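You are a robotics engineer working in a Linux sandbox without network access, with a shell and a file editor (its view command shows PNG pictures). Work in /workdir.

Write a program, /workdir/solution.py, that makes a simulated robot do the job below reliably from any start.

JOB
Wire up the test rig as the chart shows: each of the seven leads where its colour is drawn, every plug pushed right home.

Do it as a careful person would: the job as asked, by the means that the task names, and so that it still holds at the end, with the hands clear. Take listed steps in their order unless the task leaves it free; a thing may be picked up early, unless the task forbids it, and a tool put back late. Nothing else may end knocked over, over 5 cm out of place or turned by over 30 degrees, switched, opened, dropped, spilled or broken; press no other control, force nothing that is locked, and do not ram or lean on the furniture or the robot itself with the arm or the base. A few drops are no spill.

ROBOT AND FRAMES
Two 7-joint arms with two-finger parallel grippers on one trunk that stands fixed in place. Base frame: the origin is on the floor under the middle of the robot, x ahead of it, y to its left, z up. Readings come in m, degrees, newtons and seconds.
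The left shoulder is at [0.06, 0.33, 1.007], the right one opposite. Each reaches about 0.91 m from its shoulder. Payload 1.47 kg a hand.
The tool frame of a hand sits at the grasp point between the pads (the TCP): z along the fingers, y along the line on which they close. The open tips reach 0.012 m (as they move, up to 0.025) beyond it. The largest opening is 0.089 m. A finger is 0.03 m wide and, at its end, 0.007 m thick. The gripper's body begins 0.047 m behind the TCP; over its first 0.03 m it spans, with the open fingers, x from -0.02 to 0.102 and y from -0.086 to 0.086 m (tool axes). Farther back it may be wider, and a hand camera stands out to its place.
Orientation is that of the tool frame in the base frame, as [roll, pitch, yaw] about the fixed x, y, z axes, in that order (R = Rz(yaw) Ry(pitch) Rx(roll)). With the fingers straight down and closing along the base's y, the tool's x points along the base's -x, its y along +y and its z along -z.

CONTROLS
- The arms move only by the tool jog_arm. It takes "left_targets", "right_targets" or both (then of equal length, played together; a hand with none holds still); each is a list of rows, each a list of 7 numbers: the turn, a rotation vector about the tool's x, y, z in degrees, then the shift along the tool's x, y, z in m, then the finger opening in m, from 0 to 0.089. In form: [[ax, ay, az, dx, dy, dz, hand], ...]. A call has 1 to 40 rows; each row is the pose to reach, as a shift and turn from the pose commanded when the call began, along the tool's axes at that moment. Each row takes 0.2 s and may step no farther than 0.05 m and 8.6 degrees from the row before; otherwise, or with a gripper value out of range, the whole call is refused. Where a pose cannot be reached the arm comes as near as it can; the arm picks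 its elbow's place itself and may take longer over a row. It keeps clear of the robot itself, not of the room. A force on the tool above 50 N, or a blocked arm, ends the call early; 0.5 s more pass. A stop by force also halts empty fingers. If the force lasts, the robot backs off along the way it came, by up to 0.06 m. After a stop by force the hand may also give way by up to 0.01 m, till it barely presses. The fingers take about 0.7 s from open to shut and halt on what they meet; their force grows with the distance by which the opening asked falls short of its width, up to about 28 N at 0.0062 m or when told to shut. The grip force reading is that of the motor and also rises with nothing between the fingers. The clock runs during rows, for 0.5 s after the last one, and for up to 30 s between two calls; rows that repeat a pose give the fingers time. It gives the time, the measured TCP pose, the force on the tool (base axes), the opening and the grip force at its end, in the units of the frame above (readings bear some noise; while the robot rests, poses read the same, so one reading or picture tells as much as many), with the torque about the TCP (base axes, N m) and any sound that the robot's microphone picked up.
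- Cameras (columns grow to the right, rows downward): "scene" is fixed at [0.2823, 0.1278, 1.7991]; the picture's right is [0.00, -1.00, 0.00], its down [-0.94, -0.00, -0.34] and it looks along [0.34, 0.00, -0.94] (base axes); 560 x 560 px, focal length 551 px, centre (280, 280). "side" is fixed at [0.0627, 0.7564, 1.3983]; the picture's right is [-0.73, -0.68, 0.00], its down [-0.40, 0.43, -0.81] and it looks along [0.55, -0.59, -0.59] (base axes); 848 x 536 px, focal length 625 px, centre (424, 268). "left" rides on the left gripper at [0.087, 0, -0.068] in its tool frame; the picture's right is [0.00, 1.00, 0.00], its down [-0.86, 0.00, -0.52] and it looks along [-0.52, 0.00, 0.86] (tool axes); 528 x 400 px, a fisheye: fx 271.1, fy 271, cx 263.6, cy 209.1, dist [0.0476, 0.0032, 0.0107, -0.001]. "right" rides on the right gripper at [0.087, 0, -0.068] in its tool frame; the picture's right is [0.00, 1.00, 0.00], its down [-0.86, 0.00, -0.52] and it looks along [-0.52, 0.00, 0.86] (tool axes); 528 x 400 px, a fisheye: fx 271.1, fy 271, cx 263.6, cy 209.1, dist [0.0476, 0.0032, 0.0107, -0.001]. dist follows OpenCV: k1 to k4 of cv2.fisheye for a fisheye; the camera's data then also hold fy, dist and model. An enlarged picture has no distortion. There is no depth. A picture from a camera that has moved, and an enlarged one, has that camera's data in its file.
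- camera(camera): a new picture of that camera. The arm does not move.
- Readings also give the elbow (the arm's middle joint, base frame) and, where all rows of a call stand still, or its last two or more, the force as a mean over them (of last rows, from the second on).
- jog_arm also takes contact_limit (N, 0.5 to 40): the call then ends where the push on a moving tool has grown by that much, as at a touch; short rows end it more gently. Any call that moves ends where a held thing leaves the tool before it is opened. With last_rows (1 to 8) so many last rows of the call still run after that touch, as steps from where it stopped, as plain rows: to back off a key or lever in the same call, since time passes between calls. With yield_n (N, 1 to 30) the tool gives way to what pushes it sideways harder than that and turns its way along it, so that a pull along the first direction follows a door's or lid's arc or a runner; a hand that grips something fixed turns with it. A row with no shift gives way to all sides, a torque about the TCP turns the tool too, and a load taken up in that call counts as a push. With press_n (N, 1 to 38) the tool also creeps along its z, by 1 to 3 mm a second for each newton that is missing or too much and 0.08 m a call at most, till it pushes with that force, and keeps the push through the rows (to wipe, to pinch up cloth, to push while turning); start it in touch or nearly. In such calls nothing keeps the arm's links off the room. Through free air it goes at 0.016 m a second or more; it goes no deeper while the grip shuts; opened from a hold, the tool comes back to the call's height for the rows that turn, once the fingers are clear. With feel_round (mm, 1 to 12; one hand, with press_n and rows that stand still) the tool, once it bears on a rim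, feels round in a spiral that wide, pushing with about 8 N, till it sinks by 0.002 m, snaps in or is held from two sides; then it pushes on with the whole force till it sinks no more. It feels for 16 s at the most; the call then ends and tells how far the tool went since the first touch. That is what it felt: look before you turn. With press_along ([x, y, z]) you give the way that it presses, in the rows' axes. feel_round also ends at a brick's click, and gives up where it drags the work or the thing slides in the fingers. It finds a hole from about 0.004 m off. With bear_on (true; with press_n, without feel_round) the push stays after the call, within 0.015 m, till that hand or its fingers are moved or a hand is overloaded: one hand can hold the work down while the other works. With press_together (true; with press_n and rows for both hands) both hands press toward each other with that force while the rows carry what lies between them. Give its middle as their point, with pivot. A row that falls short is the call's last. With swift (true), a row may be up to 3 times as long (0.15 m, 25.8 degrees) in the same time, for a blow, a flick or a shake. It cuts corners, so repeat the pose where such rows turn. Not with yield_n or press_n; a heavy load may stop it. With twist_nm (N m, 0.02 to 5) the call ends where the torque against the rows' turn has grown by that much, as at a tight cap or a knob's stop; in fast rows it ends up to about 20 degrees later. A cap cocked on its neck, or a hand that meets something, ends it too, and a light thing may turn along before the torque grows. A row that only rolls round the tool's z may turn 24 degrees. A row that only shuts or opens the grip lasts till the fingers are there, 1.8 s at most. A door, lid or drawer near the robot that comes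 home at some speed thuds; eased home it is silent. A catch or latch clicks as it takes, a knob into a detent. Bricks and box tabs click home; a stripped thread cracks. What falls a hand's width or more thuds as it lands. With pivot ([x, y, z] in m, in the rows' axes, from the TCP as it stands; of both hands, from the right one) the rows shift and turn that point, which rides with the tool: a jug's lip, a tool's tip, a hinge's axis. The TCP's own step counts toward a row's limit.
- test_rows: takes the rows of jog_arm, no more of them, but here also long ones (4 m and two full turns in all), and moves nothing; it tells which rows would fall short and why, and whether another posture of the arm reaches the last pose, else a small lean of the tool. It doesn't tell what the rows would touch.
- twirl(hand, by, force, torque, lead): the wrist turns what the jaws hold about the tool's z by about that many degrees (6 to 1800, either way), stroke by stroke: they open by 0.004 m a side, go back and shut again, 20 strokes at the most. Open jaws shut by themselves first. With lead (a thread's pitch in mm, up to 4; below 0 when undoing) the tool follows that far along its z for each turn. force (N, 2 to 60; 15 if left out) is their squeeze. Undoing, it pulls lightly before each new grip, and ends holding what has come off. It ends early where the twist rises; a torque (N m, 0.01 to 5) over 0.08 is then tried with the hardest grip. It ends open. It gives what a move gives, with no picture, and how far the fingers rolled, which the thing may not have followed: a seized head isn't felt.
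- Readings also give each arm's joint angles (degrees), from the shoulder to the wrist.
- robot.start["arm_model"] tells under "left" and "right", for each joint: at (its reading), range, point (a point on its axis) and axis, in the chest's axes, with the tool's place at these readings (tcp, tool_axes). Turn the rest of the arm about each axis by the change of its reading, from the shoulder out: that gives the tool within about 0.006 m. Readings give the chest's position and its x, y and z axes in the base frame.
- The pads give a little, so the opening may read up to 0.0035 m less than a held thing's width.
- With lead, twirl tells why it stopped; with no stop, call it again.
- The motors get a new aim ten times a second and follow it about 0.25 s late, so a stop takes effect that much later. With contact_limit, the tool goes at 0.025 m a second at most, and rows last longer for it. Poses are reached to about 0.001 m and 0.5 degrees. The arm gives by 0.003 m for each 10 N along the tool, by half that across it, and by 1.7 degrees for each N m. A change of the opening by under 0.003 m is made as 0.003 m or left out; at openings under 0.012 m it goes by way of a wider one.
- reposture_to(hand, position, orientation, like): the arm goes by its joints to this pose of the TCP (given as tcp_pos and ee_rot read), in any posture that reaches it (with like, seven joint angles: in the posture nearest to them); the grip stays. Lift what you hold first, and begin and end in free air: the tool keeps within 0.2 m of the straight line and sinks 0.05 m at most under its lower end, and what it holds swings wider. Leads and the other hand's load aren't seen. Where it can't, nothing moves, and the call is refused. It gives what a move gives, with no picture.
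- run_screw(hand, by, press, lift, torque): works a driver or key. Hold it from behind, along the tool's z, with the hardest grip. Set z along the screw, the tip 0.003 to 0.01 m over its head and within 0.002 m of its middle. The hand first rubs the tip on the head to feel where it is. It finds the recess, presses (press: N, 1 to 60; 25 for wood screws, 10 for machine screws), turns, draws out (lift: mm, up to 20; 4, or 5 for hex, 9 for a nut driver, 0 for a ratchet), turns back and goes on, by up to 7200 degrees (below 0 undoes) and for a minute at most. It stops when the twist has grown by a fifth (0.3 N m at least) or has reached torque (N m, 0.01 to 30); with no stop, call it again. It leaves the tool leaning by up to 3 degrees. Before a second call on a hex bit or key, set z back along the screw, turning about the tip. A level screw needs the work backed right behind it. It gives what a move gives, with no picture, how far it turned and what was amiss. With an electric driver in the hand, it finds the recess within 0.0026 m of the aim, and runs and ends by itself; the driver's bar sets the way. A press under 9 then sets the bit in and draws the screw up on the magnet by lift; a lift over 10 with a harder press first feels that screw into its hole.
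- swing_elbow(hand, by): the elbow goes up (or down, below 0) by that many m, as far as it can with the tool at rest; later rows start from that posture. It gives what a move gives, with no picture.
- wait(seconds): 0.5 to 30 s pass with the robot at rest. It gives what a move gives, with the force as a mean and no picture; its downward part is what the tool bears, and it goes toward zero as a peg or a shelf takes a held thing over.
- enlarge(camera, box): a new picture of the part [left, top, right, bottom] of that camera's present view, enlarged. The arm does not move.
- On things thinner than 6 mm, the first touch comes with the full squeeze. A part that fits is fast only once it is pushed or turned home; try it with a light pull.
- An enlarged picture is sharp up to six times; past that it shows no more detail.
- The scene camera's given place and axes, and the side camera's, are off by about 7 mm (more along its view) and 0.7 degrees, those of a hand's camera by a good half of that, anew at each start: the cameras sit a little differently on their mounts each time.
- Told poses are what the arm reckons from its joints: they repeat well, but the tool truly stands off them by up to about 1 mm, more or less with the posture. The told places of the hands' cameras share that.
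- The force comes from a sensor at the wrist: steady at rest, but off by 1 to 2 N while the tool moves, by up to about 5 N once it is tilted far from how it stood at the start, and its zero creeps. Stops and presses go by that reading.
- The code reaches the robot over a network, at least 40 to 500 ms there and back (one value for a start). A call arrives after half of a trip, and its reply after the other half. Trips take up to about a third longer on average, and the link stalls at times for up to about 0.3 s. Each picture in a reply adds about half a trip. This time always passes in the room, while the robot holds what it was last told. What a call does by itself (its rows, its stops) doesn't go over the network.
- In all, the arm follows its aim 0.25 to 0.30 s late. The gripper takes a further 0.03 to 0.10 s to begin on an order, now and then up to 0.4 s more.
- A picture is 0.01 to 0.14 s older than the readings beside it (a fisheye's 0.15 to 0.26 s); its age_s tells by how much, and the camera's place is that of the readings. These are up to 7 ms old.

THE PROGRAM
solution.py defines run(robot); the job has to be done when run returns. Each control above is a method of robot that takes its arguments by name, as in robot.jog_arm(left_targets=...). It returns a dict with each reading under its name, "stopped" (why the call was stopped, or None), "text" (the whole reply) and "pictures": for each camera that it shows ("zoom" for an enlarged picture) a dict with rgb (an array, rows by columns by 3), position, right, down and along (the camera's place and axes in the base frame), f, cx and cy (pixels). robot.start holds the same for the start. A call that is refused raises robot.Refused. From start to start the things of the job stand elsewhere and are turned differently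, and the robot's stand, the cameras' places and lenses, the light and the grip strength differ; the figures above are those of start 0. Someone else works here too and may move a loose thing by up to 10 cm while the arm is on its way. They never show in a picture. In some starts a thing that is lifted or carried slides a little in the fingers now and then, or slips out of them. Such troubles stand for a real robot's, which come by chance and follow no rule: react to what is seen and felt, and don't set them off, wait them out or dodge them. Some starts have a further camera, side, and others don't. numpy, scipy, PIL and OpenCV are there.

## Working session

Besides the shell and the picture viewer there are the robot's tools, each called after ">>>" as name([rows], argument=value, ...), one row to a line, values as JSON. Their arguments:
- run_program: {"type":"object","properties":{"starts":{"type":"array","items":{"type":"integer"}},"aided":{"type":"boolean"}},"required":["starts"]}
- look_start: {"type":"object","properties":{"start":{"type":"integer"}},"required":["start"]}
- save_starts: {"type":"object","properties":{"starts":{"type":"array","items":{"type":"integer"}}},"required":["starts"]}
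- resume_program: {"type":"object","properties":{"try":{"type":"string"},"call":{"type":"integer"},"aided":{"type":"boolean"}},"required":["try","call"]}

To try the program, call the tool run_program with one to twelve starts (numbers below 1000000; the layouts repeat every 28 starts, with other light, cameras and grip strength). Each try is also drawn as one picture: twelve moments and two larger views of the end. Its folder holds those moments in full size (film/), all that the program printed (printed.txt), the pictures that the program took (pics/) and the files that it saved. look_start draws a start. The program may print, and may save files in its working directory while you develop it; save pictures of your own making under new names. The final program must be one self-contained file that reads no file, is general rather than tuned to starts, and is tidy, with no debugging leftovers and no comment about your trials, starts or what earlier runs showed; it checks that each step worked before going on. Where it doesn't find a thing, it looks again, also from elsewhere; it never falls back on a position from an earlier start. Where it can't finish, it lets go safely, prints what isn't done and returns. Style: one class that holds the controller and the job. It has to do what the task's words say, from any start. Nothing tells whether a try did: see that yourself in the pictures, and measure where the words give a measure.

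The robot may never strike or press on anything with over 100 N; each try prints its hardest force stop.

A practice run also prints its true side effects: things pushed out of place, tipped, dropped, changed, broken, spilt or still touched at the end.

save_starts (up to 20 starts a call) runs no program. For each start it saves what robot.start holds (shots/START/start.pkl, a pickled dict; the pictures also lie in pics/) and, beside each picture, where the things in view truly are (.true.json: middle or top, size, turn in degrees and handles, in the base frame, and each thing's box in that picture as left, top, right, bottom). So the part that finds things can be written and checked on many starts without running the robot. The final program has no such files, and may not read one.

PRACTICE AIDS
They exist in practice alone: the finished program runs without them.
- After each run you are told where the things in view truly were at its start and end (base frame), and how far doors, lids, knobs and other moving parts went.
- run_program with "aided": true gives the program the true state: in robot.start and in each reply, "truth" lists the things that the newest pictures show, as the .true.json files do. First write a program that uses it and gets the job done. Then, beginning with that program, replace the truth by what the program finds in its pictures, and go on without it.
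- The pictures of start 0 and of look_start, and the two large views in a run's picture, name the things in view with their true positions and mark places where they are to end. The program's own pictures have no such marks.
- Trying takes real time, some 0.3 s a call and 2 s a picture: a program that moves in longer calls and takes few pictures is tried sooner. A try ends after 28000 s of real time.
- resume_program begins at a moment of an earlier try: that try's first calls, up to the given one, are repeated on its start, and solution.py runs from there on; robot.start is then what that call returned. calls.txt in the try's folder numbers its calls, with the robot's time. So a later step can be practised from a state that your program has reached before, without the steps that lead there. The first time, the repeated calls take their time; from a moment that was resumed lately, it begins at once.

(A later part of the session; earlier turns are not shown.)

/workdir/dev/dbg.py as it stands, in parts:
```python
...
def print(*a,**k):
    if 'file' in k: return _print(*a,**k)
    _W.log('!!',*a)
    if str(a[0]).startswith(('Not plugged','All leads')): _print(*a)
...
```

```bash
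cd /workdir && sed -n 1,330p solution.py
```

```text
"""Wires up the test rig: each plug is found, gripped at a slant and pushed home in its socket.

Everything is planned in the rig's frame: its origin lies on the table under the jig's + socket,
x points away from the robot, y to its left and z up. A pose of a hand is [x, y, z, yaw, lean,
roll] in m and degrees. Its point is the toe, the corner of the fingertips on the camera's side.
At yaw 0 the camera is on the side away from the robot, and a positive lean tips the fingers away
from the robot. A lying plug has the yaw of the hand that grips it with the camera over its cable.
"""
from collections import Counter
from functools import lru_cache
from itertools import product

import cv2
import numpy as np
from scipy import ndimage
from scipy.optimize import least_squares
from scipy.spatial.transform import Rotation

# The chart: each lead's colour and its sockets.
LEADS = {
    "red": ("supply +", "meter A"),
    "black": ("supply -", "jig -"),
    "yellow": ("jig +", "meter COM"),
    "grey": ("supply 12V", "hub 12V"),
    "white": ("jig DATA", "hub 1"),
    "green": ("purple phone", "hub 2"),
    "blue": ("pink phone", "hub 3"),
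}
COLOURS = {socket: colour for colour, sockets in LEADS.items() for socket in sockets}
# Which hand fills which sockets: lead by lead, and those whose slack falls over other sockets late.
STAGES = (
    ("left", ("supply +", "meter A", "supply -", "jig -", "jig +", "meter COM")),
    ("right", ("hub 1", "jig DATA", "hub 2", "purple phone", "hub 3", "pink phone")),
    ("left", ("supply 12V", "hub 12V")),
)
# Low ways by which a lead's first end comes to its socket, so that the cable trails clear of it.
LEAD_INS = {
    "supply +": [(0.09, 0.14)],
    "supply -": [(0.09, 0.14), (0.065, 0.09), (0.065, 0.02)],
    "hub 1": [(0.01, -0.29)],
    "hub 2": [(0.01, -0.29)],
    "hub 3": [(0.01, -0.29)],
}
# Faces that carry sockets: x from, x to, y from, y to, height, colour.
FACES = {
    "jig": (-0.072, 0.030, -0.069, 0.065, 0.037, (95, 98, 108)),
    "hub": (-0.050, 0.010, -0.249, -0.102, 0.0355, (165, 168, 176)),
    "supply": (0.083, 0.212, -0.045, 0.065, 0.0708, (190, 187, 175)),
    "meter": (0.083, 0.212, -0.136, -0.054, 0.0448, (195, 105, 35)),
    "pink": (0.107, 0.116, -0.221, -0.156, 0.1495, (200, 130, 150)),
    "purple": (0.180, 0.189, -0.241, -0.176, 0.1497, (100, 65, 150)),
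}
BOXES = ("jig", "hub", "supply", "meter")
# Sockets: face, x, y, kind of plug.
SOCKETS = {
    "jig -": ("jig", 0.0, 0.0432, "banana"),
    "jig +": ("jig", 0.0, 0.0, "banana"),
    "jig DATA": ("jig", 0.0, -0.0442, "C"),
    "hub 12V": ("hub", -0.0238, -0.1224, "barrel"),
    "hub 1": ("hub", -0.0238, -0.1586, "A"),
    "hub 2": ("hub", -0.0238, -0.1936, "A"),
    "hub 3": ("hub", -0.0238, -0.2288, "A"),
    "supply +": ("supply", 0.1005, 0.0463, "banana"),
    "supply -": ("supply", 0.1005, 0.0111, "banana"),
    "supply 12V": ("supply", 0.1005, -0.0240, "barrel"),
    "meter A": ("meter", 0.1005, -0.0752, "banana"),
    "meter COM": ("meter", 0.1005, -0.1134, "banana"),
    "pink phone": ("pink", 0.1116, -0.1885, "C"),
    "purple phone": ("purple", 0.1848, -0.2085, "C"),
}
RED_RINGS = ("jig +", "supply +", "meter A")
# The table, and the rest of the rig (board, circuit, knobs, phone stands), as x, x, y, y, height.
TABLE = (-0.149, 0.5, -0.9, 0.408, 0.0)
FITTINGS = [
    (-0.083, 0.218, -0.258, 0.071, 0.010),
    (-0.064, -0.030, -0.058, 0.056, 0.042),
    (0.135, 0.167, -0.030, 0.052, 0.090),
    (0.135, 0.165, -0.110, -0.080, 0.060),
    (0.097, 0.126, -0.228, -0.149, 0.052),
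    (0.170, 0.199, -0.248, -0.169, 0.052),
]
# The room that belongs to the neighbouring work places.
NEIGHBOURS = [
    (-0.11, 0.5, -0.9, -0.607, 0.05),
    (0.13, 0.5, -0.9, -0.607, 0.28),
    (-0.02, 0.5, 0.42, 0.7, 0.04),
]
# Plugs as they lie: width, height and length of the body, and length of the metal tip.
PLUGS = {
    "banana": (0.012, 0.012, 0.032, 0.016),
    "barrel": (0.012, 0.012, 0.028, 0.010),
    "A": (0.017, 0.009, 0.027, 0.008),
    "C": (0.013, 0.008, 0.024, 0.006),
    "A on edge": (0.009, 0.017, 0.027, 0.008),
    "C on edge": (0.008, 0.013, 0.024, 0.006),
}
# The width and height of their metal tips.
TIPS = {"banana": (0.004, 0.004), "barrel": (0.0055, 0.0055), "A": (0.012, 0.0045), "C": (0.0083, 0.0026)}
# Colours against the table's, as logarithms of red over green and of blue over green.
TINTS = {"red": (1.12, 0.0), "yellow": (0.12, -1.21), "green": (-0.84, -0.49), "blue": (-0.57, 0.75)}
SIDE = {"left": 1, "right": -1}
OTHER = {"left": "right", "right": "left"}
TABLE_HEIGHT = 0.75
MIDDLE = -0.095  # of the rig, in y
PATIENCE = 3600  # seconds after which no new try is begun
CELL = 0.002
OPEN = 0.089
SLANTS = (30, 22, 15)  # of the fingers from upright, when they grip a lying plug to push it in
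TOE = np.array([0.015, 0.0, 0.025])  # in the tool frame
CAMERA = np.array([0.087, 0.0, -0.068])
CAMERA_AXES = np.array([[0.0, 1.0, 0.0], [-0.856, 0.0, -0.517], [-0.517, 0.0, 0.856]])
UP = np.array([0.0, 0.0, 1.0])
# Joint angles far from the joints' ends: with the fingers down, and with them tipped forward.
RESTING = [-60, 30, 60, 120, -50, 60, -50]
LEANING = [25, -10, 0, 155, 25, -25, -10]


def heading(yaw):
    """Where the tip of a lying plug points, and the direction across it."""
    cos, sin = np.cos(np.radians(yaw)), np.sin(np.radians(yaw))
    return np.array([-cos, -sin, 0.0]), np.array([-sin, cos, 0.0])


def attitude(pose):
    """The tool's axes in a pose, as columns."""
    turn = Rotation.from_euler("ZXY", [pose[3], pose[5], -pose[4]], degrees=True)
    return turn.as_matrix() * [1, -1, -1]


def raised(pose, by):
    return pose + np.array([0, 0, by, 0, 0, 0])


def wrapped(angle):
    return (angle + 180) % 360 - 180


def mesh(x0, x1, y0, y1, step):
    xs = x0 + step * np.arange(round((x1 - x0) / step) + 1)
    ys = y0 + step * np.arange(round((y1 - y0) / step) + 1)
    return np.meshgrid(xs, ys, indexing="ij")


def points(x, y, z):
    return np.stack(np.broadcast_arrays(x, y, z), -1)


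def project(picture, where):
    """Pixels at which a picture shows points."""
    seen = (np.asarray(where) - picture["position"]) @ picture["axes"].T
    if picture.get("model") == "fisheye":
        radius = np.maximum(np.hypot(seen[..., 0], seen[..., 1]), 1e-9)
        angle = np.arctan2(radius, seen[..., 2])
        scale = angle * np.polyval([*picture["dist"][::-1], 1], angle ** 2) / radius
    else:
        scale = 1 / np.maximum(seen[..., 2], 1e-6)
    focal = picture["f"], picture.get("fy", picture["f"])
    return seen[..., :2] * scale[..., None] * focal + (picture["cx"], picture["cy"])


def sample(picture, where):
    """A picture's colours at a grid of points; black where it does not show them."""
    pixels = np.clip(project(picture, where), -9, 9999).astype(np.float32)
    return cv2.remap(picture["rgb"], pixels, None, cv2.INTER_LINEAR).astype(np.float32)


def shades(rgb):
    """Brightness, red over green and blue over green, as logarithms."""
    logs = np.log(rgb + 6)
    return points(logs.mean(-1), logs[..., 0] - logs[..., 1], logs[..., 2] - logs[..., 1])


def ramp(value, low, high):
    return np.clip((value - low) / (high - low), 0, 1)


def adjacent(plug, other):
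    """Whether two plugs lie too close together for a finger to get between them."""
    return np.linalg.norm(plug["place"] - other["place"]) < 0.026


class Wiring:
    """The controller of both arms, and the job."""

    def __init__(self, robot):
        self.robot = robot
        self.state = dict(robot.start)
        self.lens = {hand: robot.start["pictures"][hand] for hand in SIDE}
        self.joints = {hand: np.array(robot.start["arm_model"][hand]["point"]) for hand in SIDE}
        self.origin, self.axes = np.array([0.55, 0.13, TABLE_HEIGHT]), np.eye(3)
        self.mount = {hand: np.zeros(6) for hand in SIDE}
        self.gap = {hand: OPEN for hand in SIDE}
        self.sockets = {name: np.array([x, y, FACES[face][4]])
                        for name, (face, x, y, _) in SOCKETS.items()}
        self.filled = {}  # socket: the pose in which a hand grips the plug that stands in it
        self.misses = {hand: [np.zeros(2)] for hand in SIDE}  # how far beside its aim each hole was
        self.hold = 60, 0.03  # the lean at which a held plug should hang upright, and the toe over its front
        self.snapped = False  # whether a plug was heard to go home
        self.doubts = Counter()  # how often a socket's plug snapped in without giving way
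        self.suspects = set()  # sockets of which one was heard to lose its plug
        self.astray = set()  # colours of leads with an end that cannot be had where it lies
        self.dice = np.random.default_rng(0)
        self.table = {}  # the table's shade as each hand's camera sees it
        self.yaw = {hand: -180.0 * side for hand, side in SIDE.items()}
        self.map_room()

    # ---------------------------------------------------------------- the room

    def map_room(self):
        """Height maps of what a plug can lie on, and of what a hand has to stay above."""
        x, y = self.cells = mesh(-0.4, 0.5, -0.9, 0.7, CELL)

        def heights(boxes):
            return np.max([np.where((x >= x0) & (x <= x1) & (y >= y0) & (y <= y1), top, -0.5)
                           for x0, x1, y0, y1, top, *_ in boxes], axis=0)

        phones = heights([FACES["pink"], FACES["purple"]])
        low = heights([TABLE, *FITTINGS, *(FACES[face] for face in BOXES)])
        chart = np.where((y > -0.2) & (x > 0.195), np.minimum((x - 0.195) * 1.8, 0.27), -0.5)
        self.ground = np.maximum(low, phones)
        fixtures = np.max([low, heights(NEIGHBOURS), chart], axis=0)
        self.solid = np.maximum(ndimage.maximum_filter(fixtures, 3), phones)
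        self.padded = np.maximum(self.solid, ndimage.maximum_filter(phones, 13))

    def height(self, table, x, y):
        rows = np.clip(np.rint((x + 0.4) / CELL).astype(int), 0, table.shape[0] - 1)
        columns = np.clip(np.rint((y + 0.9) / CELL).astype(int), 0, table.shape[1] - 1)
        return table[rows, columns]

    def obstacles(self, cables=False, margin=True, plugs=0.045):
        """The height map with the standing plugs, their cables' arches and a margin round the phones."""
        x, y = self.cells
        table = self.padded if margin else self.solid
        for name in self.filled:
            place = self.sockets[name]
            distance = np.hypot(x - place[0], y - place[1])
            above = np.minimum(0.08, 0.11 - distance) if cables else np.where(distance < 0.011, plugs, -1)
            table = np.maximum(table, place[2] + above)
        return table

    @staticmethod
    def hand_boxes(gap):
        """The hand as boxes along the tool's axes, from its toe; the fingers come first."""
        half = gap / 2
        boxes = np.reshape([(-0.015, 0.015, half, half + 0.007, -0.045, 0.025),
                            (-0.010, 0.010, half + 0.007, half + 0.014, -0.045, 0.017),
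                            (-0.010, 0.010, 0.03, 0.053 + 0.75 * half, -0.065, -0.028),
                            (-0.030, 0.030, 0.0, 0.054, -0.100, -0.047),
                            (-0.038, 0.038, 0.0, 0.054, -0.160, -0.100),
                            (-0.058, -0.030, 0.0, 0.020, -0.122, -0.080),
                            (0.070, 0.104, 0.0, 0.018, -0.095, -0.061),
                            (-0.050, 0.050, 0.0, 0.050, -0.290, -0.170)], (-1, 3, 2))
        return [box * [[1], [side], [1]] - TOE[:, None] for box in boxes for side in (1, -1)]

    @classmethod
    @lru_cache
    def outline(cls, gap, boxes=None, spacing=0.014):
        """Points on the hand, or on its first boxes."""
        cloud = []
        for box in cls.hand_boxes(gap)[:boxes]:
            axes = [np.linspace(a, b, 2 + int(abs(b - a) / spacing)) for a, b in box]
            cloud += [p for p in product(*axes) if any(v in (a[0], a[-1]) for v, a in zip(p, axes))]
        return np.array(cloud)

    def clearance(self, pose, outline, table):
        """How far the hand stays above a height map."""
        x, y, z = (outline @ attitude(pose).T + pose[:3]).T
        return (z - self.height(table, x, y)).min()

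    # ---------------------------------------------------------------- moving

    def call(self, name, **arguments):
        """Calls a control, and notes its readings and the sounds that it heard."""
        reply = getattr(self.robot, name)(**arguments)
        self.state.update(reply)
        self.snapped |= "snap" in reply["text"]
        if "pop" in reply["text"]:
            self.suspects = set(self.filled)
        return reply

    def tool(self, pose):
        """The TCP and the tool's axes in the base frame."""
        axes = self.axes @ attitude(pose)
        return self.origin + self.axes @ pose[:3] - axes @ TOE, axes

    def pose(self, hand):
        """The pose that a hand reports."""
        axes = Rotation.from_euler("xyz", self.state[hand + "_ee_rot"], degrees=True).as_matrix()
        toe = (np.array(self.state[hand + "_tcp_pos"]) + axes @ TOE - self.origin) @ self.axes
        turn = Rotation.from_matrix(self.axes.T @ axes * [1, -1, -1])
        yaw, roll, pitch = turn.as_euler("ZXY", degrees=True)
        return np.array([*toe, self.yaw[hand] + wrapped(yaw - self.yaw[hand]), -pitch, roll])

    def steps(self, hand, way, step, turn):
        """The way from the hand's pose through these poses, cut into short steps."""
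        poses = [self.pose(hand)]
        for pose in way:
            change = pose - poses[-1]
            count = max(np.linalg.norm(change[:3]) / step, np.linalg.norm(change[3:]) / turn)
            poses += list(np.linspace(poses[-1], pose, int(np.ceil(count - 1e-6)) + 1)[1:])
        return poses[1:] or poses

    def rows(self, hand, poses):
        """The argument of jog_arm that plays these poses."""
        place, axes = self.tool(self.pose(hand))
        rows, last = [], np.zeros(3)
        for pose in poses:
            there, turned = self.tool(pose)
            turn = Rotation.from_matrix(axes.T @ turned).as_rotvec(degrees=True)
            if np.linalg.norm(turn - last) > 180:
                turn = turn - 360 * turn / np.linalg.norm(turn)
            rows.append([float(v) for v in (*turn, *(there - place) @ axes, self.gap[hand])])
            last = turn
        return {hand + "_targets": rows}

    def move(self, hand, *way, gap=None, step=0.04, **options):
        """Moves through poses; returns why it stopped short, or None."""
        if gap is not None:
            self.gap[hand] = gap
        poses = self.steps(hand, way, step, 7.0)
        while poses:
            part, poses = poses[:39], poses[39:]
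            rows = self.rows(hand, part + part[-1:])
            self.yaw[hand] = (self.pose(hand)[3] + part[-1][3]) / 2
            stopped = self.call("jog_arm", **rows, **options)["stopped"]
            self.yaw[hand] = self.pose(hand)[3]
            if stopped or poses and np.linalg.norm((self.pose(hand) - part[-1])[:3]) > 0.005:
                return stopped or "out of reach"
        return None
```

```bash
cd /workdir && cat > tmp/late.py <<'EOF'
import sys, glob, os, cv2, numpy as np
run = sys.argv[1]; starts = [int(s) for s in sys.argv[2:]]
tiles = []
for s in starts:
    d = f"runs/{run}_start{s}"
    wides = sorted(glob.glob(d + "/pics/*_left.png"), key=lambda p: int(os.path.basename(p).split("_")[0]))
    row = []
    for p in wides[-2:] + sorted(glob.glob(d + "/film/1[01]_*.png")):
        im = cv2.imread(p)
        im = cv2.resize(im, (528, 400))
        cv2.putText(im, f"{s} {os.path.basename(p)}", (2, 18), 0, 0.6, (0, 0, 255), 2)
        row.append(im)
    tiles.append(np.hstack(row))
cv2.imwrite("tmp/m.png", np.vstack(tiles))
EOF
python3 tmp/late.py 050 85 86 87; python3 - <<'EOF'
import cv2
im=cv2.imread('/workdir/runs/050_start87/film.png'); print(im.shape)
im=cv2.imread('/workdir/runs/050_start87/film/11_1119s.png'); print(im.shape)
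EOF
```

```text
(1000, 1280, 3)
(400, 640, 3)
```

View /workdir/tmp/m.png

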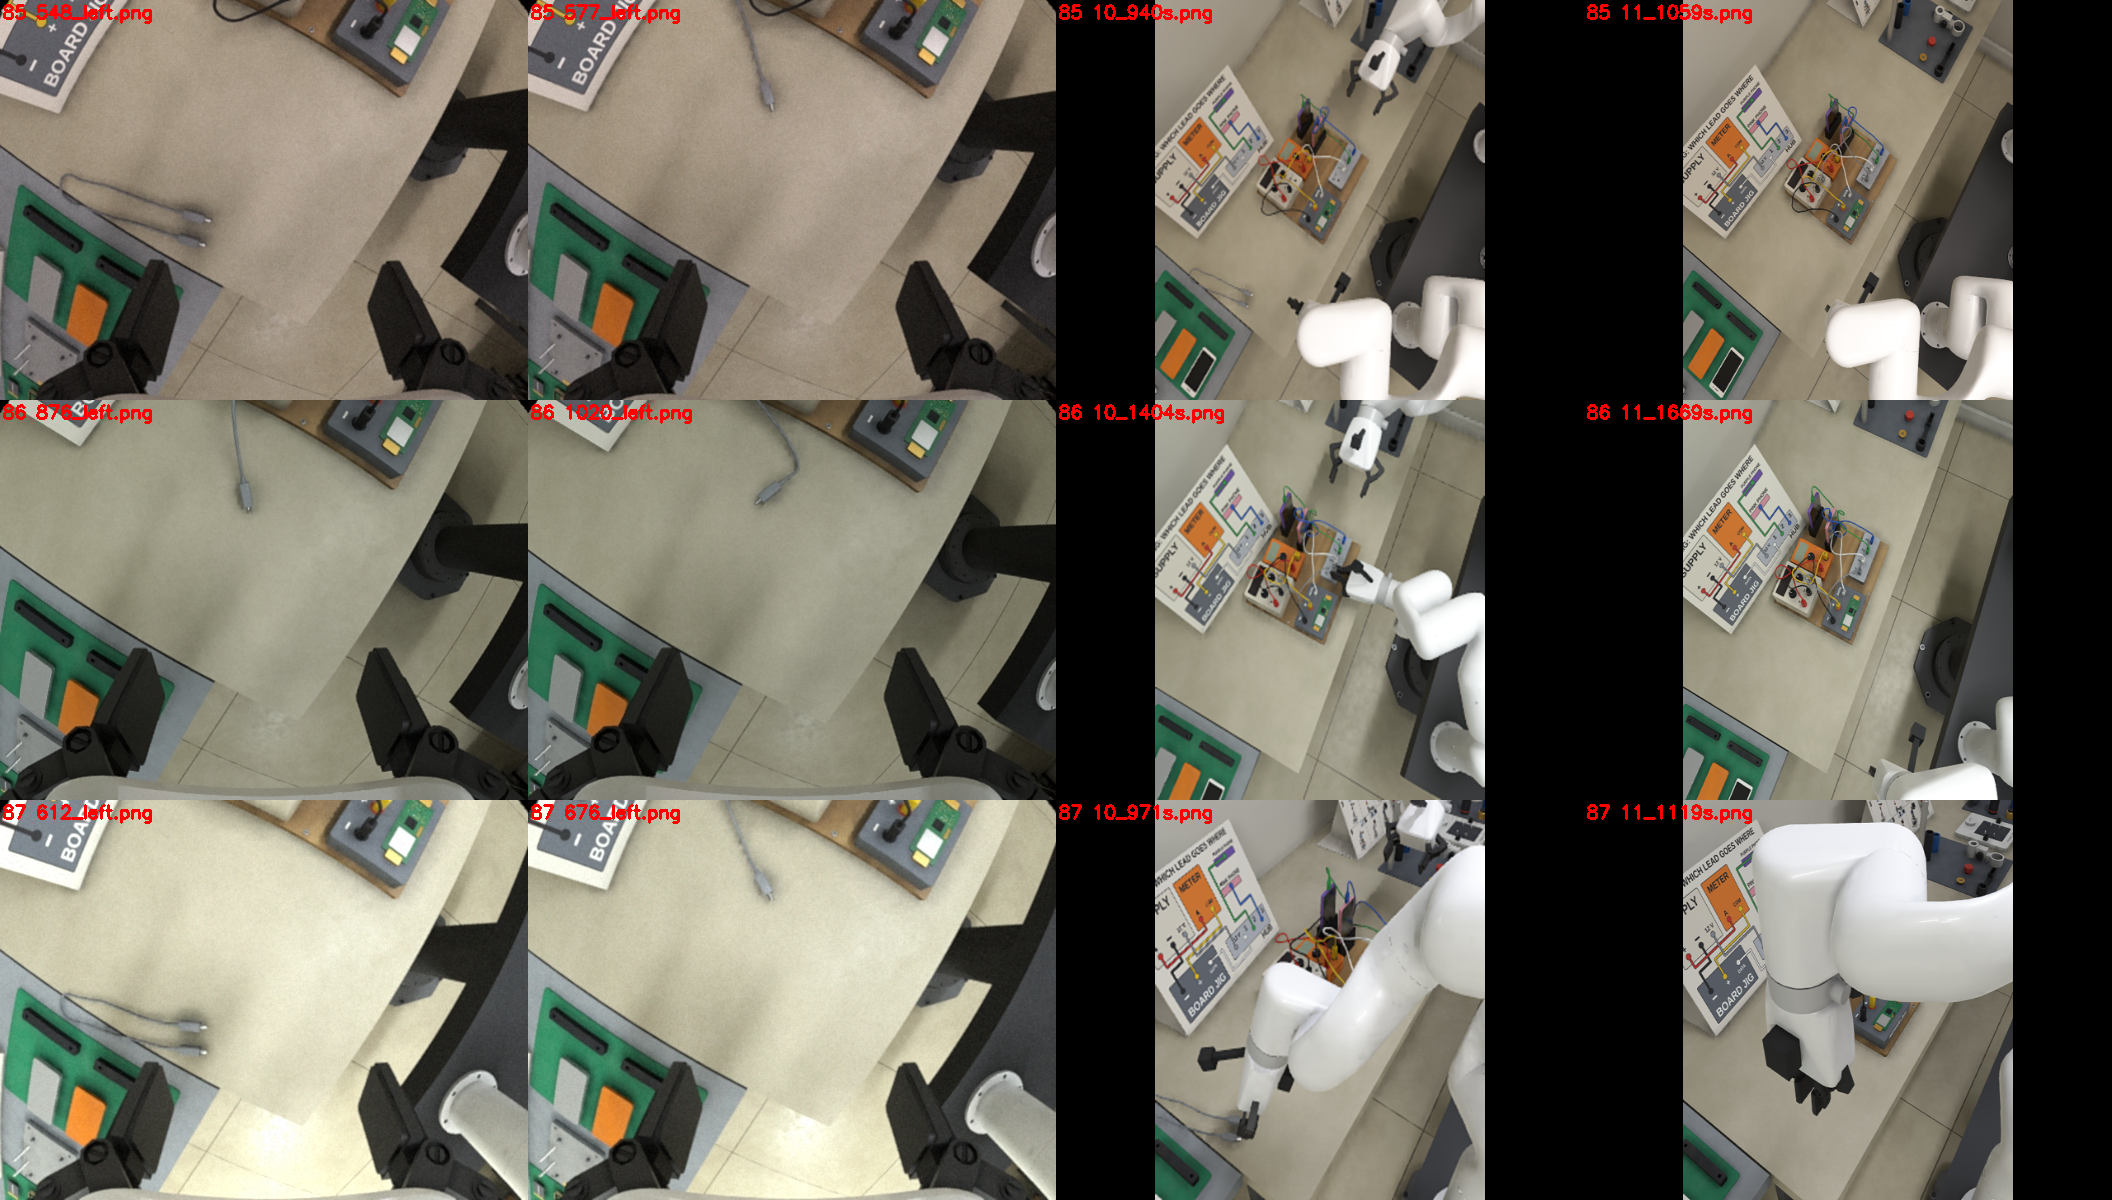

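```bash
cd /workdir && sed -n 330,860p solution.py
```

```text
    def go(self, hand, *way, **options):
        """A move through free air, which has to arrive."""
        for part in (way, way[-1:]):
            stopped = self.move(hand, *part, **options)
            miss = self.pose(hand) - way[-1]
            if stopped:
                break
            if np.linalg.norm(miss[:3]) < 0.003 and np.linalg.norm(miss[3:]) < 2.5:
                return
        raise RuntimeError(f"the {hand} hand did not arrive ({stopped or 'out of reach'})")

    def fingers(self, hand, gap):
        """Opens or shuts the fingers where they are; returns the opening reached."""
        self.gap[hand] = gap = min(gap, OPEN)
        self.call("jog_arm", **{hand + "_targets": [[0, 0, 0, 0, 0, 0, gap]] * 2})
        return self.state[hand + "_finger_gap"]

    def in_reach(self, hand, pose, spare=0.025):
        """A quick guess whether the arm is long enough and its wrist turns far enough."""
        shoulder, _, _, elbow, wrist, _, flange = self.joints[hand]
        upper, fore = np.linalg.norm(elbow - shoulder), np.linalg.norm(wrist - elbow)
        offset = np.linalg.norm((flange - wrist)[:2])
        place, axes = self.tool(pose)
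        way = place - 0.247 * axes[:, 2] - shoulder - self.state["chest position"]
        along = way @ axes[:, 2]
        span = np.hypot(along, np.linalg.norm(way - along * axes[:, 2]) - offset)
        if not 0.12 < span < upper + fore - spare:
            return False
        swing = np.degrees(np.arccos((fore ** 2 + span ** 2 - upper ** 2) / (2 * fore * span)))
        turn = SIDE[hand] * (pose[3] - np.degrees(np.arctan2(way[1], way[0])))
        return -185 - 0.7 * swing < turn < 110

    def can_follow(self, hand, way):
        """Asks the robot whether the arm can follow these poses from where it is."""
        poses = self.steps(hand, way, 0.25, 40.0)[:40]
        try:
            reply = self.robot.test_rows(**self.rows(hand, poses))
        except self.robot.Refused:
            return False
        return "fall short" not in reply["text"]

    def route(self, hand, start, end, gap):
        """Poses that lead from one pose to another, within reach and high over what lies between."""
        table, outline = self.obstacles(cables=True), self.outline(gap)
        for lean in (-90, 0, 20, 40):
            tops = [np.array([*pose[:2], 0, pose[3], max(pose[4], lean), pose[5]]) for pose in (start, end)]
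            needed = 0.045 - min(self.clearance(pose, outline, table) for pose in np.linspace(*tops, 15))
            tops[0][2], tops[1][2] = max(needed, start[2]), max(needed, end[2])
            if all(self.in_reach(hand, pose, 0.015) for pose in np.linspace(*tops, 5)):
                break
        up, down = (raised(pose, min(top[2] - pose[2], 0.05)) for pose, top in zip((start, end), tops))
        return [up, *tops, down, end]

    def travel(self, hand, end, gap=OPEN):
        """Goes to a pose by a way high over the rig."""
        way = self.route(hand, self.pose(hand), end, max(gap, self.gap[hand]))
        if self.pose(hand)[2] < 0.05 and gap != self.gap[hand]:
            self.go(hand, way.pop(0))
        self.go(hand, *way, gap=gap)

    def station(self, ahead, aside, height, yaw, lean):
        """A pose that far ahead of the robot and that far to the left of the rig's middle."""
        return np.array([ahead - self.origin[0], MIDDLE + aside, height, yaw, lean, 0])

    def reposture(self, hand, pose, like):
        """Goes to a pose by the joints, in the posture nearest to these angles; False if it cannot."""
        place, axes = self.tool(pose)
        try:
            self.call("reposture_to", hand=hand, position=place.tolist(), like=like,
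                      orientation=Rotation.from_matrix(axes).as_euler("xyz", degrees=True).tolist())
        except self.robot.Refused:
            return False
        self.yaw[hand] = pose[3]
        return True

    def rest(self, hand):
        """Takes the arm up and aside, into a posture with the elbow out."""
        side = SIDE[hand]
        pose = self.station(0.33, 0.47 * side - self.origin[1] - MIDDLE, 0.3, -90 * side, 0)
        for height in (0.29, 0.34, 0.39):
            here = self.pose(hand)
            if here[2] < height - 0.01:
                ways = [self.route(hand, here, raised(pose, height - 0.29), OPEN)]
                ways += [[here + [ahead, 0, height - here[2], 0, lean, 0]]
                         for lean, ahead in product((0, 25, -25), (0, -0.05, 0.05))]
                self.move(hand, *next((way for way in ways if self.can_follow(hand, way)), ways[0]))
            if self.reposture(hand, pose, RESTING):
                return
        raise RuntimeError(f"the {hand} arm found no way aside")

    def touch_down(self, hand, pose, lowest=-0.003):
        """Lowers the hand over a pose till it meets something; returns how far above it that is."""
        fast = np.arange(self.pose(hand)[2] - pose[2], 0.007, -0.004)[1:]
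        heights = [*fast, *np.arange(0.007, lowest, -0.0015), lowest]
        self.move(hand, *[raised(pose, height) for height in heights], contact_limit=3)
        return self.pose(hand)[2] - pose[2]

    # ---------------------------------------------------------------- looking

    def photograph(self, hand, about=None, radius=None):
        """A picture from a hand's camera, enlarged round a point if one is given."""
        if about is None:
            picture = self.call("camera", camera=hand)["pictures"][hand]
        else:
            pose = self.pose(hand)
            lens = dict(self.lens[hand], position=pose[:3] + attitude(pose) @ (CAMERA - TOE),
                        axes=CAMERA_AXES @ attitude(pose).T)
            size = np.array(lens["rgb"].shape[1::-1])
            half = min(lens["f"] * np.arctan(radius / np.linalg.norm(about - lens["position"])),
                       size[1] / 2)
            middle = np.clip(project(lens, about), half, size - half)
            box = [int(v) for v in (*middle - half, *middle + half)]
            picture = self.call("enlarge", camera=hand, box=box)["pictures"]["zoom"]
        return dict(picture, hand=hand, pose=self.pose(hand), gap=self.state[hand + "_finger_gap"])

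    def placed(self, picture, mount=None):
        """A picture with its camera's true place and axes in the rig's frame."""
        mount = self.mount[picture["hand"]] if mount is None else mount
        axes = np.array([picture["right"], picture["down"], picture["along"]])
        position = (picture["position"] + mount[:3] @ axes - self.origin) @ self.axes
        axes = Rotation.from_rotvec(mount[3:]).as_matrix() @ axes @ self.axes
        return dict(picture, position=position, axes=axes)

    def aim(self, hand, target, height, yaws, leans=(18, 8, -4, -16, -28)):
        """Brings the camera that high over a point's level, to see it past the fingers."""
        table, outline = self.obstacles(cables=True), self.outline(OPEN)
        ray = np.array([-np.sin(np.radians(20)), 0, np.cos(np.radians(20))])
        poses = []
        for lean, yaw, more in sorted(product(leans, yaws, (0, 0.05, 0.1)), key=lambda choice: (
                abs(choice[0] - leans[0]) + abs(choice[1] - yaws[0]) / 5 + 250 * choice[2])):
            pose = np.array([0, 0, 0, yaw, lean, 0.0])
            sight = attitude(pose) @ ray
            pose[:3] = target + sight * (height + more) / sight[2] - attitude(pose) @ (CAMERA - TOE)
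            if self.in_reach(hand, pose) and self.clearance(pose, outline, table) > 0.015:
                poses.append(pose)
        for index, pose in enumerate(poses[:2] + poses[:12:2]):
            if index == 2:
                self.rest(hand)
            if self.can_follow(hand, self.route(hand, self.pose(hand), pose, OPEN)):
                self.travel(hand, pose)
                return True
        return False

    # ---------------------------------------------------------------- finding the rig

    @staticmethod
    def drawing(face, x, y):
        """What a face of the rig looks like at a grid of points."""
        x0, x1, y0, y1, _, colour = FACES[face]
        dark, metal, red, wood = (38, 38, 40), (150, 150, 150), (190, 45, 40), (140, 105, 60)
        image = np.full(x.shape + (3,), wood, np.float32)
        image[(x > x0) & (x < x1) & (y > y0) & (y < y1)] = colour
        for name, (owner, sx, sy, kind) in SOCKETS.items():
            if owner != face:
                continue
            radius = np.hypot(x - sx, y - sy)
            if kind == "banana":
                image[(radius > 0.005) & (radius < 0.00875)] = red if name in RED_RINGS else dark
                image[radius < 0.0023] = dark
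            elif kind == "barrel":
                image[radius < 0.0035] = dark
            else:
                deep, wide = (0.0027, 0.0065) if kind == "A" else (0.0017, 0.0046)
                beyond = np.maximum(abs(x - sx) - deep, abs(y - sy) - wide)
                image[beyond < 0.0008] = metal
                image[beyond < 0] = dark
        return image

    def guess_rig(self, pictures):
        """Moves the frame to where the faces match these pictures best."""
        step, reach, best = 0.003, 75, (-np.inf,)
        weights = np.float32([0.12, 1, 1])
        for yaw in range(-16, 17, 4):
            turn = Rotation.from_euler("z", yaw, degrees=True).as_matrix()
            score = 0
            for face, picture in product(BOXES, pictures):
                x0, x1, y0, y1, top, _ = FACES[face]
                x, y = mesh(x0 - 0.012, x1 + 0.012, y0 - 0.012, y1 + 0.012, step)
                pattern = cv2.GaussianBlur(shades(self.drawing(face, x, y)) * weights, (0, 0), 0.8)
                x, y = mesh(x[0, 0] - reach * step, x[-1, 0] + reach * step,
                            y[0, 0] - reach * step, y[0, -1] + reach * step, step)
                image = shades(sample(self.placed(picture), points(x, y, top) @ turn.T)) * weights
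                match = cv2.matchTemplate(image, pattern, cv2.TM_CCOEFF_NORMED)
                score = score + cv2.dilate(match, np.ones((3, 3)))
            if score.max() > best[0]:
                best = score.max(), np.unravel_index(score.argmax(), score.shape), turn
        _, cell, turn = best
        self.axes = self.axes @ turn
        self.origin = self.origin + self.axes @ [*(np.array(cell) - reach) * step, 0]

    def spot_socket(self, picture, name, reach):
        """The pixel at which a socket shows within reach of its expected place, or None."""
        face, sx, sy, _ = SOCKETS[name]
        step = 0.00025
        deep = 0.004 if "phone" in name else 0.011
        pattern = self.drawing(face, *mesh(sx - deep, sx + deep, sy - 0.011, sy + 0.011, step))
        x, y = mesh(-deep - reach, deep + reach, -0.011 - reach, 0.011 + reach, step)
        match = cv2.matchTemplate(sample(picture, points(x, y, 0) + self.sockets[name]),
                                  cv2.GaussianBlur(pattern, (0, 0), 2), cv2.TM_CCOEFF_NORMED)
        if match.max() < 0.7:
            return None
        shift = np.array(np.unravel_index(match.argmax(), match.shape)) * step - reach
        return project(picture, self.sockets[name] + [*shift, 0])

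    def fit_rig(self, pictures, reach):
        """Fits the rig's place and the cameras' mounts to the sockets; tells if they agree."""
        sightings = []
        for picture in pictures:
            placed = self.placed(picture)
            pixels = {name: self.spot_socket(placed, name, reach) for name in SOCKETS}
            pixels = {name: pixel for name, pixel in pixels.items() if pixel is not None}
            if len(pixels) >= 3:
                sightings.append((picture, np.array([self.sockets[name] for name in pixels]),
                                  np.array(list(pixels.values()))))
        if not sightings:
            return False
        origin, axes = self.origin, self.axes

        def misses(values):
            self.origin = origin + values[:3]
            self.axes = axes @ Rotation.from_rotvec(values[3] * UP).as_matrix()
            self.mount = {"left": values[4:10], "right": values[10:]}
            errors = [(project(self.placed(picture), places) - pixels).ravel() / picture["f"] / 0.002
                      for picture, places, pixels in sightings]
            priors = values[4:] / np.tile([0.002] * 3 + [0.004] * 3, 2)
            level = np.full(30, (self.origin[2] - TABLE_HEIGHT) / 0.0015)
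            return np.concatenate([*errors, priors, level])

        guess = np.concatenate([np.zeros(4), self.mount["left"], self.mount["right"]])
        errors = misses(least_squares(misses, guess, loss="soft_l1", x_scale=0.001).x)
        counts = [sum(len(places) for picture, places, _ in sightings if picture["hand"] == hand)
                  for hand in {picture["hand"] for picture in pictures}]
        return min(counts) >= 15 and np.median(abs(errors)) < 1.2

    def survey(self):
        """Finds the rig and calibrates both hand cameras on it."""
        first = [dict(self.lens[hand], hand=hand) for hand in SIDE]
        for hand in SIDE:
            self.rest(hand)
        middle = np.array([0.06, -0.09, 0.05])
        self.guess_rig(first)
        for attempt in range(3):
            pictures = []
            for hand, side in SIDE.items():
                way = self.origin + middle - self.joints[hand][0]
                bearing = np.degrees(np.arctan2(way[1], way[0])) * side
                for yaw, leans in ((-165, (-16, -28)), (-150, (12, 2, -8, -20, -35)),
                                   (-110, (8, -4, -16, -28)), (-75, (-12, -24)),
                                   (-35, (18, 8, 30, 42)), (10, (45, 55))):
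                    yaws = [side * (bearing + yaw + 12 * attempt + more) for more in (0, 15, -15)]
                    if self.aim(hand, middle, 0.31, yaws, leans):
                        pictures.append(self.photograph(hand, middle, 0.19))
                self.rest(hand)
            if attempt:
                self.guess_rig(pictures)
            if [self.fit_rig(pictures, reach) for reach in (0.014, 0.006, 0.003)][-1]:
                bare = points(*mesh(-0.135, -0.1, -0.25, 0.07, 0.005), 0)
                for hand in SIDE:
                    rgb = np.vstack([sample(self.placed(picture), bare)
                                     for picture in pictures if picture["hand"] == hand])
                    self.table[hand] = np.median(shades(rgb[rgb.min(-1) > 60]), axis=0)
                return
            self.mount = {hand: np.zeros(6) for hand in SIDE}
        raise RuntimeError("the rig was not found")

    # ---------------------------------------------------------------- finding plugs

    def hidden(self, eye, where, pose, gap):
        """Which of these points the fingers of a hand in that pose hide from an eye."""
        axes = attitude(pose)
        rays = ((where - eye) @ axes).astype(np.float32) + 1e-9
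        eye, hidden = (eye - pose[:3]) @ axes, False
        for box in self.hand_boxes(gap)[:6]:
            one, other = ((side - eye).astype(np.float32) / rays for side in box.T)
< truncated lines 276-289 >
...0.05)
        shown &= ~self.hidden(picture["position"], where, picture["pose"], picture["gap"])
        sight = picture["position"] - where
        for rise in np.arange(0.002, 0.15, 0.006):
            back = sight[..., :2] * rise / sight[..., 2:]
            shown &= self.height(self.ground, x + back[..., 0], y + back[..., 1]) < where[..., 2] + rise
        bare = shown & (ground == 0) & (shade[..., 0] > np.percentile(shade[..., 0], 90) - 0.9)
        table = np.median(shade[bare if bare.sum() > 100 else slice(None)].reshape(-1, 3), axis=0)
        bare &= abs(shade - table)[..., 1:].max(-1) < 0.3
        skip = round(0.004 / step)
        coarse = np.where(bare[..., None], shade, table)[::skip, ::skip]
        shade -= cv2.resize(ndimage.median_filter(coarse, (13, 13, 1), mode="reflect"), x.shape[::-1])
        light, tint = shade[..., 0], shade[..., 1:]
        strength, coolness = np.linalg.norm(tint, axis=-1), tint[..., 1] - tint[..., 0]
        maps = {}
        for colour, wanted in TINTS.items():
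            share = tint @ wanted / np.dot(wanted, wanted)
            agreement = share * np.linalg.norm(wanted) / (strength + 1e-6)
            maps[colour] = ramp(share, 0.25, 0.6) * ramp(agreement, 0.82, 0.92)
        plain = ramp(strength, 0.32, 0.22) * (ground < 0.02)
        maps["black"] = plain * ramp(light, -0.35, -0.7) * ramp(coolness, -0.01, 0.07)
        maps["white"] = plain * ramp(coolness, 0.03, 0.085) * ramp(light, -0.15, 0.05)
        maps["grey"] = (plain * ramp(coolness, 0.045, 0.12)
                        * ramp(light, -0.75, -0.55) * ramp(light, 0.25, 0.12))
        return dict(x=x, y=y, step=step,
                    maps={colour: (like * shown).astype(np.float32) for colour, like in maps.items()})

    @staticmethod
    @lru_cache(None)
    def plug_pattern(kind, yaw, step):
        """Weights that reward a plug's body and tail, and punish its colour all round it."""
        width, _, length, tip = PLUGS[kind]
        grid = points(*mesh(-0.04, 0.04, -0.04, 0.04, step), 0)
        along, across = (grid @ direction for direction in heading(yaw))
        across, end, side = abs(across), length / 2, width / 2

        def patch(back, front, inner, outer):
            inside = (ramp(along - back, -step / 2, step / 2) * ramp(front - along, -step / 2, step / 2)
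                      * ramp(outer - across, -step / 2, step / 2) * (across >= inner))
            return inside / inside.sum()

        return (patch(-end, end, 0, side)
                - 0.6 * patch(-end, end, side + 0.0005, side + 0.004)
                - 0.25 * patch(end, end + 0.004, side - 0.002, side + 0.002)
                - 0.2 * patch(-end - 0.005, -end, 0.004, side + 0.002)
                + 0.25 * patch(-end - 0.016, -end, 0, 0.002)
                - 0.2 * patch(end + tip, end + tip + 0.008, 0, 0.004)).astype(np.float32)

    def detect(self, view, colour, kinds, yaws):
        """The loose plugs of a colour that a view shows, best first."""
        x, y, like = view["x"], view["y"], view["maps"][colour]
        best = np.full(like.shape, -np.inf)
        choice = np.zeros(like.shape, int)
        choices = list(product(kinds, yaws))
        for index, (kind, yaw) in enumerate(choices):
            score = cv2.filter2D(like, -1, self.plug_pattern(kind, yaw, view["step"]),
                                 borderType=cv2.BORDER_CONSTANT)
            choice[score > best] = index
            best = np.maximum(best, score)
        for name in self.filled:
            best[np.hypot(x - self.sockets[name][0], y - self.sockets[name][1]) < 0.02] = -np.inf
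        plugs = []
        while len(plugs) < 5 and best.max() > 0.45:
            cell = np.unravel_index(best.argmax(), best.shape)
            kind, yaw = choices[choice[cell]]
            place = np.array([x[cell], y[cell], max(self.height(self.ground, x[cell], y[cell]), 0)])
            plugs.append(dict(colour=colour, kind=kind, place=place, yaw=yaw, score=best[cell], view=view))
            along, across = ((points(x, y, 0) - place) @ way for way in heading(yaw))
            best[(along > -0.032) & (along < 0.025) & (abs(across) < 0.011)] = -np.inf
        return plugs

    def find_plugs(self, hand, colour, kinds, wanted):
        """Searches the hand's side of the table, then looks at the likeliest plugs from close by.

        Returns the wide view, and those plugs of a close view that may be the wanted one or crowd it.
        """
        side, first = SIDE[hand], None
        shapes = [shape for shape in PLUGS if shape.split()[0] in kinds]
        likely = wanted, "A on edge", "C on edge"
        for x, y, yaw in ((0.02, 0.32, -60), (0.05, 0.19, -100), (0.03, 0.03, -30), (0.1, 0.38, 0)):
            target = np.array([x, MIDDLE + side * y, 0])
            if not self.aim(hand, target, 0.33, [side * (yaw + more) for more in (0, 30, -30)]):
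                continue
            wide = self.view(self.photograph(hand), target, 0.24, 0.001)
            first = first or wide
            guesses = self.detect(wide, colour, shapes, range(0, 360, 10))
            guesses.sort(key=lambda plug: 0.3 * (plug["place"][2] > 0.02) - plug["score"]
                         - 0.15 * (plug["kind"] == wanted))
            doubtful = []
            for guess in guesses[:3]:
                near = self.look_closely(hand, shapes, guess)
                plugs = [plug for plug in near if plug["kind"] in likely]
                if plugs and plugs[0]["score"] > 0.85:
                    return first, [plug for plug in near if plug["score"] > 0.85
                                   and (plug["kind"] in likely or adjacent(plug, plugs[0]))]
                doubtful += [plug for plug in plugs if plug["score"] > 0.68]
            if doubtful:
                return first, [max(doubtful, key=lambda plug: plug["score"])]
        return first, []

    def look_closely(self, hand, shapes, guess):
        """The plugs that a close picture shows round the place of a guessed one."""
        side, place = SIDE[hand], guess["place"]
        yaw = np.clip(side * self.hand_yaw(hand, guess["yaw"]), -120, 40)
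        if not self.aim(hand, place, 0.2, [side * (yaw + more) for more in (0, -25, 25, -55, 55)]):
            return []
        view = self.view(self.photograph(hand, place, 0.085), place, 0.08, 0.0005)
        return [plug for plug in self.detect(view, guess["colour"], shapes, range(0, 360, 4))
                if np.linalg.norm(plug["place"] - place) < 0.05]

    @staticmethod
    def lookup(view, image, spots):
        """The values of a view's map at these points."""
        rows, columns = (np.rint((spots[..., axis] - view[name][0, 0]) / view["step"]).astype(int)
                         .clip(0, len(image) - 1) for axis, name in enumerate("xy"))
        return image[rows, columns]

    def litter(self, view, plug):
        """How high cables and plugs, other than this plug, lie at each point of a view."""
        def disc(size):
            return cv2.getStructuringElement(cv2.MORPH_ELLIPSE, (round(size / view["step"] / 2) * 2 + 1,) * 2)

        width, _, length = PLUGS[plug["kind"]][:3]
        along, across = (abs((points(view["x"], view["y"], 0) - plug["place"]) @ way)
                         for way in heading(plug["yaw"]))
        beyond = np.maximum(along - length / 2, across - width / 2)
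        own = view["maps"][plug["colour"]] > 0.5
        others = (np.max(list(view["maps"].values()), axis=0) > 0.5) & ~own
        own, others = (cv2.morphologyEx(mask.astype(np.uint8), cv2.MORPH_OPEN, disc(0.002))
                       for mask in (own & (beyond > 0.0015), others))
        thick = cv2.morphologyEx(own | others, cv2.MORPH_OPEN, disc(0.0075))
        crossing = cv2.dilate(others * (beyond < -0.002), disc(0.026)) & others
        return np.maximum((thick | crossing) * 0.012, (own | others) * 0.0045)

    def clutter(self, view, litter, place, yaw, kind):
        """The mean height of the litter in the room that the fingers need round a lying plug."""
        width, _, length, tip = PLUGS[kind]
        along, across = mesh(-length / 2 - 0.015, length / 2 + tip, -width / 2 - 0.015,
                             width / 2 + 0.015, 0.002)
        forward, sideways = heading(yaw)
        spots = place + along[..., None] * forward + across[..., None] * sideways
        return (self.lookup(view, litter, spots) * ((along > -length / 2) | (abs(across) > 0.007))).mean()

    # ---------------------------------------------------------------- moving a plug that lies badly

    @staticmethod
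    def hand_yaw(hand, yaw):
        """The same direction as a yaw within the range of a hand."""
        return SIDE[hand] * ((SIDE[hand] * yaw + 240) % 360 - 240)

    def fits(self, hand, pose, gap, table):
        """Whether the hand can come down into a pose."""
        return (self.in_reach(hand, pose) and self.in_reach(hand, raised(pose, 0.06))
                and self.clearance(raised(pose, 0.002), self.outline(gap), table) > 0)

    def rests_on(self, plug, litter, pose, gap):
        """How far above a pose the fingers would come to rest on litter, and how much they meet."""
        spots = self.outline(gap, 4, 0.003) @ attitude(pose).T + pose[:3]
        depths = self.lookup(plug["view"], litter, spots) + plug["place"][2] - spots[:, 2]
        return max(depths.max(), 0), (depths > 0.001).sum()

    def whim(self, tries):
        """A chance cost that grows with the tries, so that what has failed is not done over again."""
        return min(tries, 3) * 0.6 * self.dice.random()

    def steep_grips(self, hand, plug, tries):
        """Costs, poses and openings with which the hand can take a plug from above."""
        width, thickness = PLUGS[plug["kind"]][:2]
        forward, sideways = heading(plug["yaw"])
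        table, litter, grips = self.obstacles(), self.litter(plug["view"], plug), []
        for flip, (lean, ahead), roll, shift, (room, aside) in product(
                (0, 180), ((-20, 0.007), (-8, 0.013), (8, 0.017), (20, 0.021), (35, 0.023)),
                (0, -10, 10, -20, 20), (0, 0.007, -0.007),
                ((0.01, 0), (0.01, 0.0025), (0.01, -0.0025), (0.005, 0))):
            yaw, gap = self.hand_yaw(hand, plug["yaw"] + flip), width + room
            place = plug["place"] + shift * forward + aside * sideways - ahead * heading(yaw)[0]
            pose = np.array([*place, yaw, lean, roll])
            pose[2] -= (self.outline(gap) @ attitude(pose)[2]).min()
            height, amount = self.rests_on(plug, litter, pose, gap)
            higher = height + ((gap + width) / 2 + 0.007) * np.sin(np.radians(abs(roll)))
            if higher < thickness - 0.003 and self.fits(hand, pose, gap, table):
                caught = self.rests_on(plug, litter, pose, width + 0.003)[1]
                grips.append((flip / 300 + abs(lean) / 80 + abs(roll) / 10 + abs(shift) * 70
                              + abs(aside) * 100 + (0.01 - room) * 100 + height * 200
                              + np.sqrt(amount + caught) / 5 + self.whim(tries), pose, gap))
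        return sorted(grips, key=lambda grip: grip[0])

    def free_places(self, hand, plug, wide, tether):
        """Costs, places and turns by which a plug would come to lie in the open."""
        side, kind, places = SIDE[hand], plug["kind"], []
        litter, own = self.litter(wide, plug), wide["maps"][plug["colour"]] > 0.2
        litter[(litter < 0.01) & (np.max(list(wide["maps"].values()), axis=0) > 0.2)] = 0.0045
        litter[(litter < 0.01) & own] = 0.0013
        for x, y, turn in product(np.arange(-0.105, 0.06, 0.015), np.arange(0.205, 0.47, 0.015),
                                  (0, -30, 30, -60, 60)):
            place, yaw = np.array([x, MIDDLE + side * y, 0]), plug["yaw"] + turn
            way, tail = place - plug["place"], place - 0.05 * heading(yaw)[0]
            if np.linalg.norm(way) > 0.025:
                passed = np.linspace(plug["place"], place, 12) - 0.012 * heading(plug["yaw"])[0]
                places.append((abs(turn) / 60 + np.linalg.norm(way) * 4 + max(-way @ heading(yaw)[0], 0) * 8
                               + 5000 * self.clutter(wide, litter, place, yaw, kind)
                               + (self.lookup(wide, litter, passed) > 0.01).any()
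                               + ramp(y, 0.25, 0.2) + 0.4 * ramp(x, -0.085, -0.105) + ramp(x, 0, 0.1)
                               + 15 * max(np.linalg.norm(tail - tether) - 0.24, 0), place, turn))
        table, good = self.obstacles(), []
        for cost, place, turn in sorted(places, key=lambda choice: choice[0]):
            yaw, pull = plug["yaw"] + turn, tether - place
            swing = np.clip(wrapped(np.degrees(np.arctan2(pull[1], pull[0])) - yaw), -30, 30)
            slants = [self.slant_pose(hand, dict(plug, place=place, yaw=yaw + more))
                      for more in (0, -12, 12, swing)]
            if len(good) < 30 and all(self.fits(hand, slant, 0.03, table) for slant in slants):
                good.append((cost, place, turn))
        return good

    def shift(self, hand, plug, wide, tether, tries):
        """Carries a plug to a free place and lays it flat; False if the hand has no way to do so."""
        width, thickness = PLUGS[plug["kind"]][:2]
        table, plans = self.obstacles(), []
        tilts = (-40 * (-1) ** tries, 40 * (-1) ** tries) if width < thickness else (0,)
        for (cost, grip, gap), (more, place, turn), tilt in product(
                self.steep_grips(hand, plug, tries)[:20], self.free_places(hand, plug, wide, tether), tilts):
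            spin = Rotation.from_euler("z", turn, degrees=True)
            put = grip + [0, 0, 0, turn, 0, tilt * np.cos(np.radians(grip[3] - plug["yaw"]))]
            put[:3] = place + spin.apply(grip[:3] - plug["place"])
            put[2] = -(self.outline(gap, 4) @ attitude(put)[2]).min()
            if self.fits(hand, put, gap, table):
                plans.append((cost + more + 2 * (tilt != tilts[0]), grip, gap, put, plug["yaw"] + turn))
        plans.sort(key=lambda plan: plan[0])
        for _, grip, gap, put, yaw in plans[:2] + plans[2::max(len(plans) // 8, 1)]:
            if self.can_follow(hand, [raised(grip, 0.06), grip, raised(put, 0.04), put]):
                break
        else:
            return False
        met = self.reach_for(hand, grip, gap, thickness - 0.003)
        if self.fingers(hand, 0) < 0.0025:
            raise RuntimeError("the fingers shut on nothing")
        lead_in = raised(put, 0.02 + met) - [*0.03 * heading(yaw)[0], 0, 0, 0]
        lift = max(0.025 - self.clearance(pose, self.outline(width), table) + pose[2]
                   for pose in np.linspace(grip, lead_in, 15))
        self.go(hand, *[raised(pose, lift - pose[2]) for pose in (grip, lead_in)], lead_in,
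                raised(put, 0.012 + met), step=0.03)
        self.touch_down(hand, put, -0.001)
        self.fingers(hand, width + 0.01)
```

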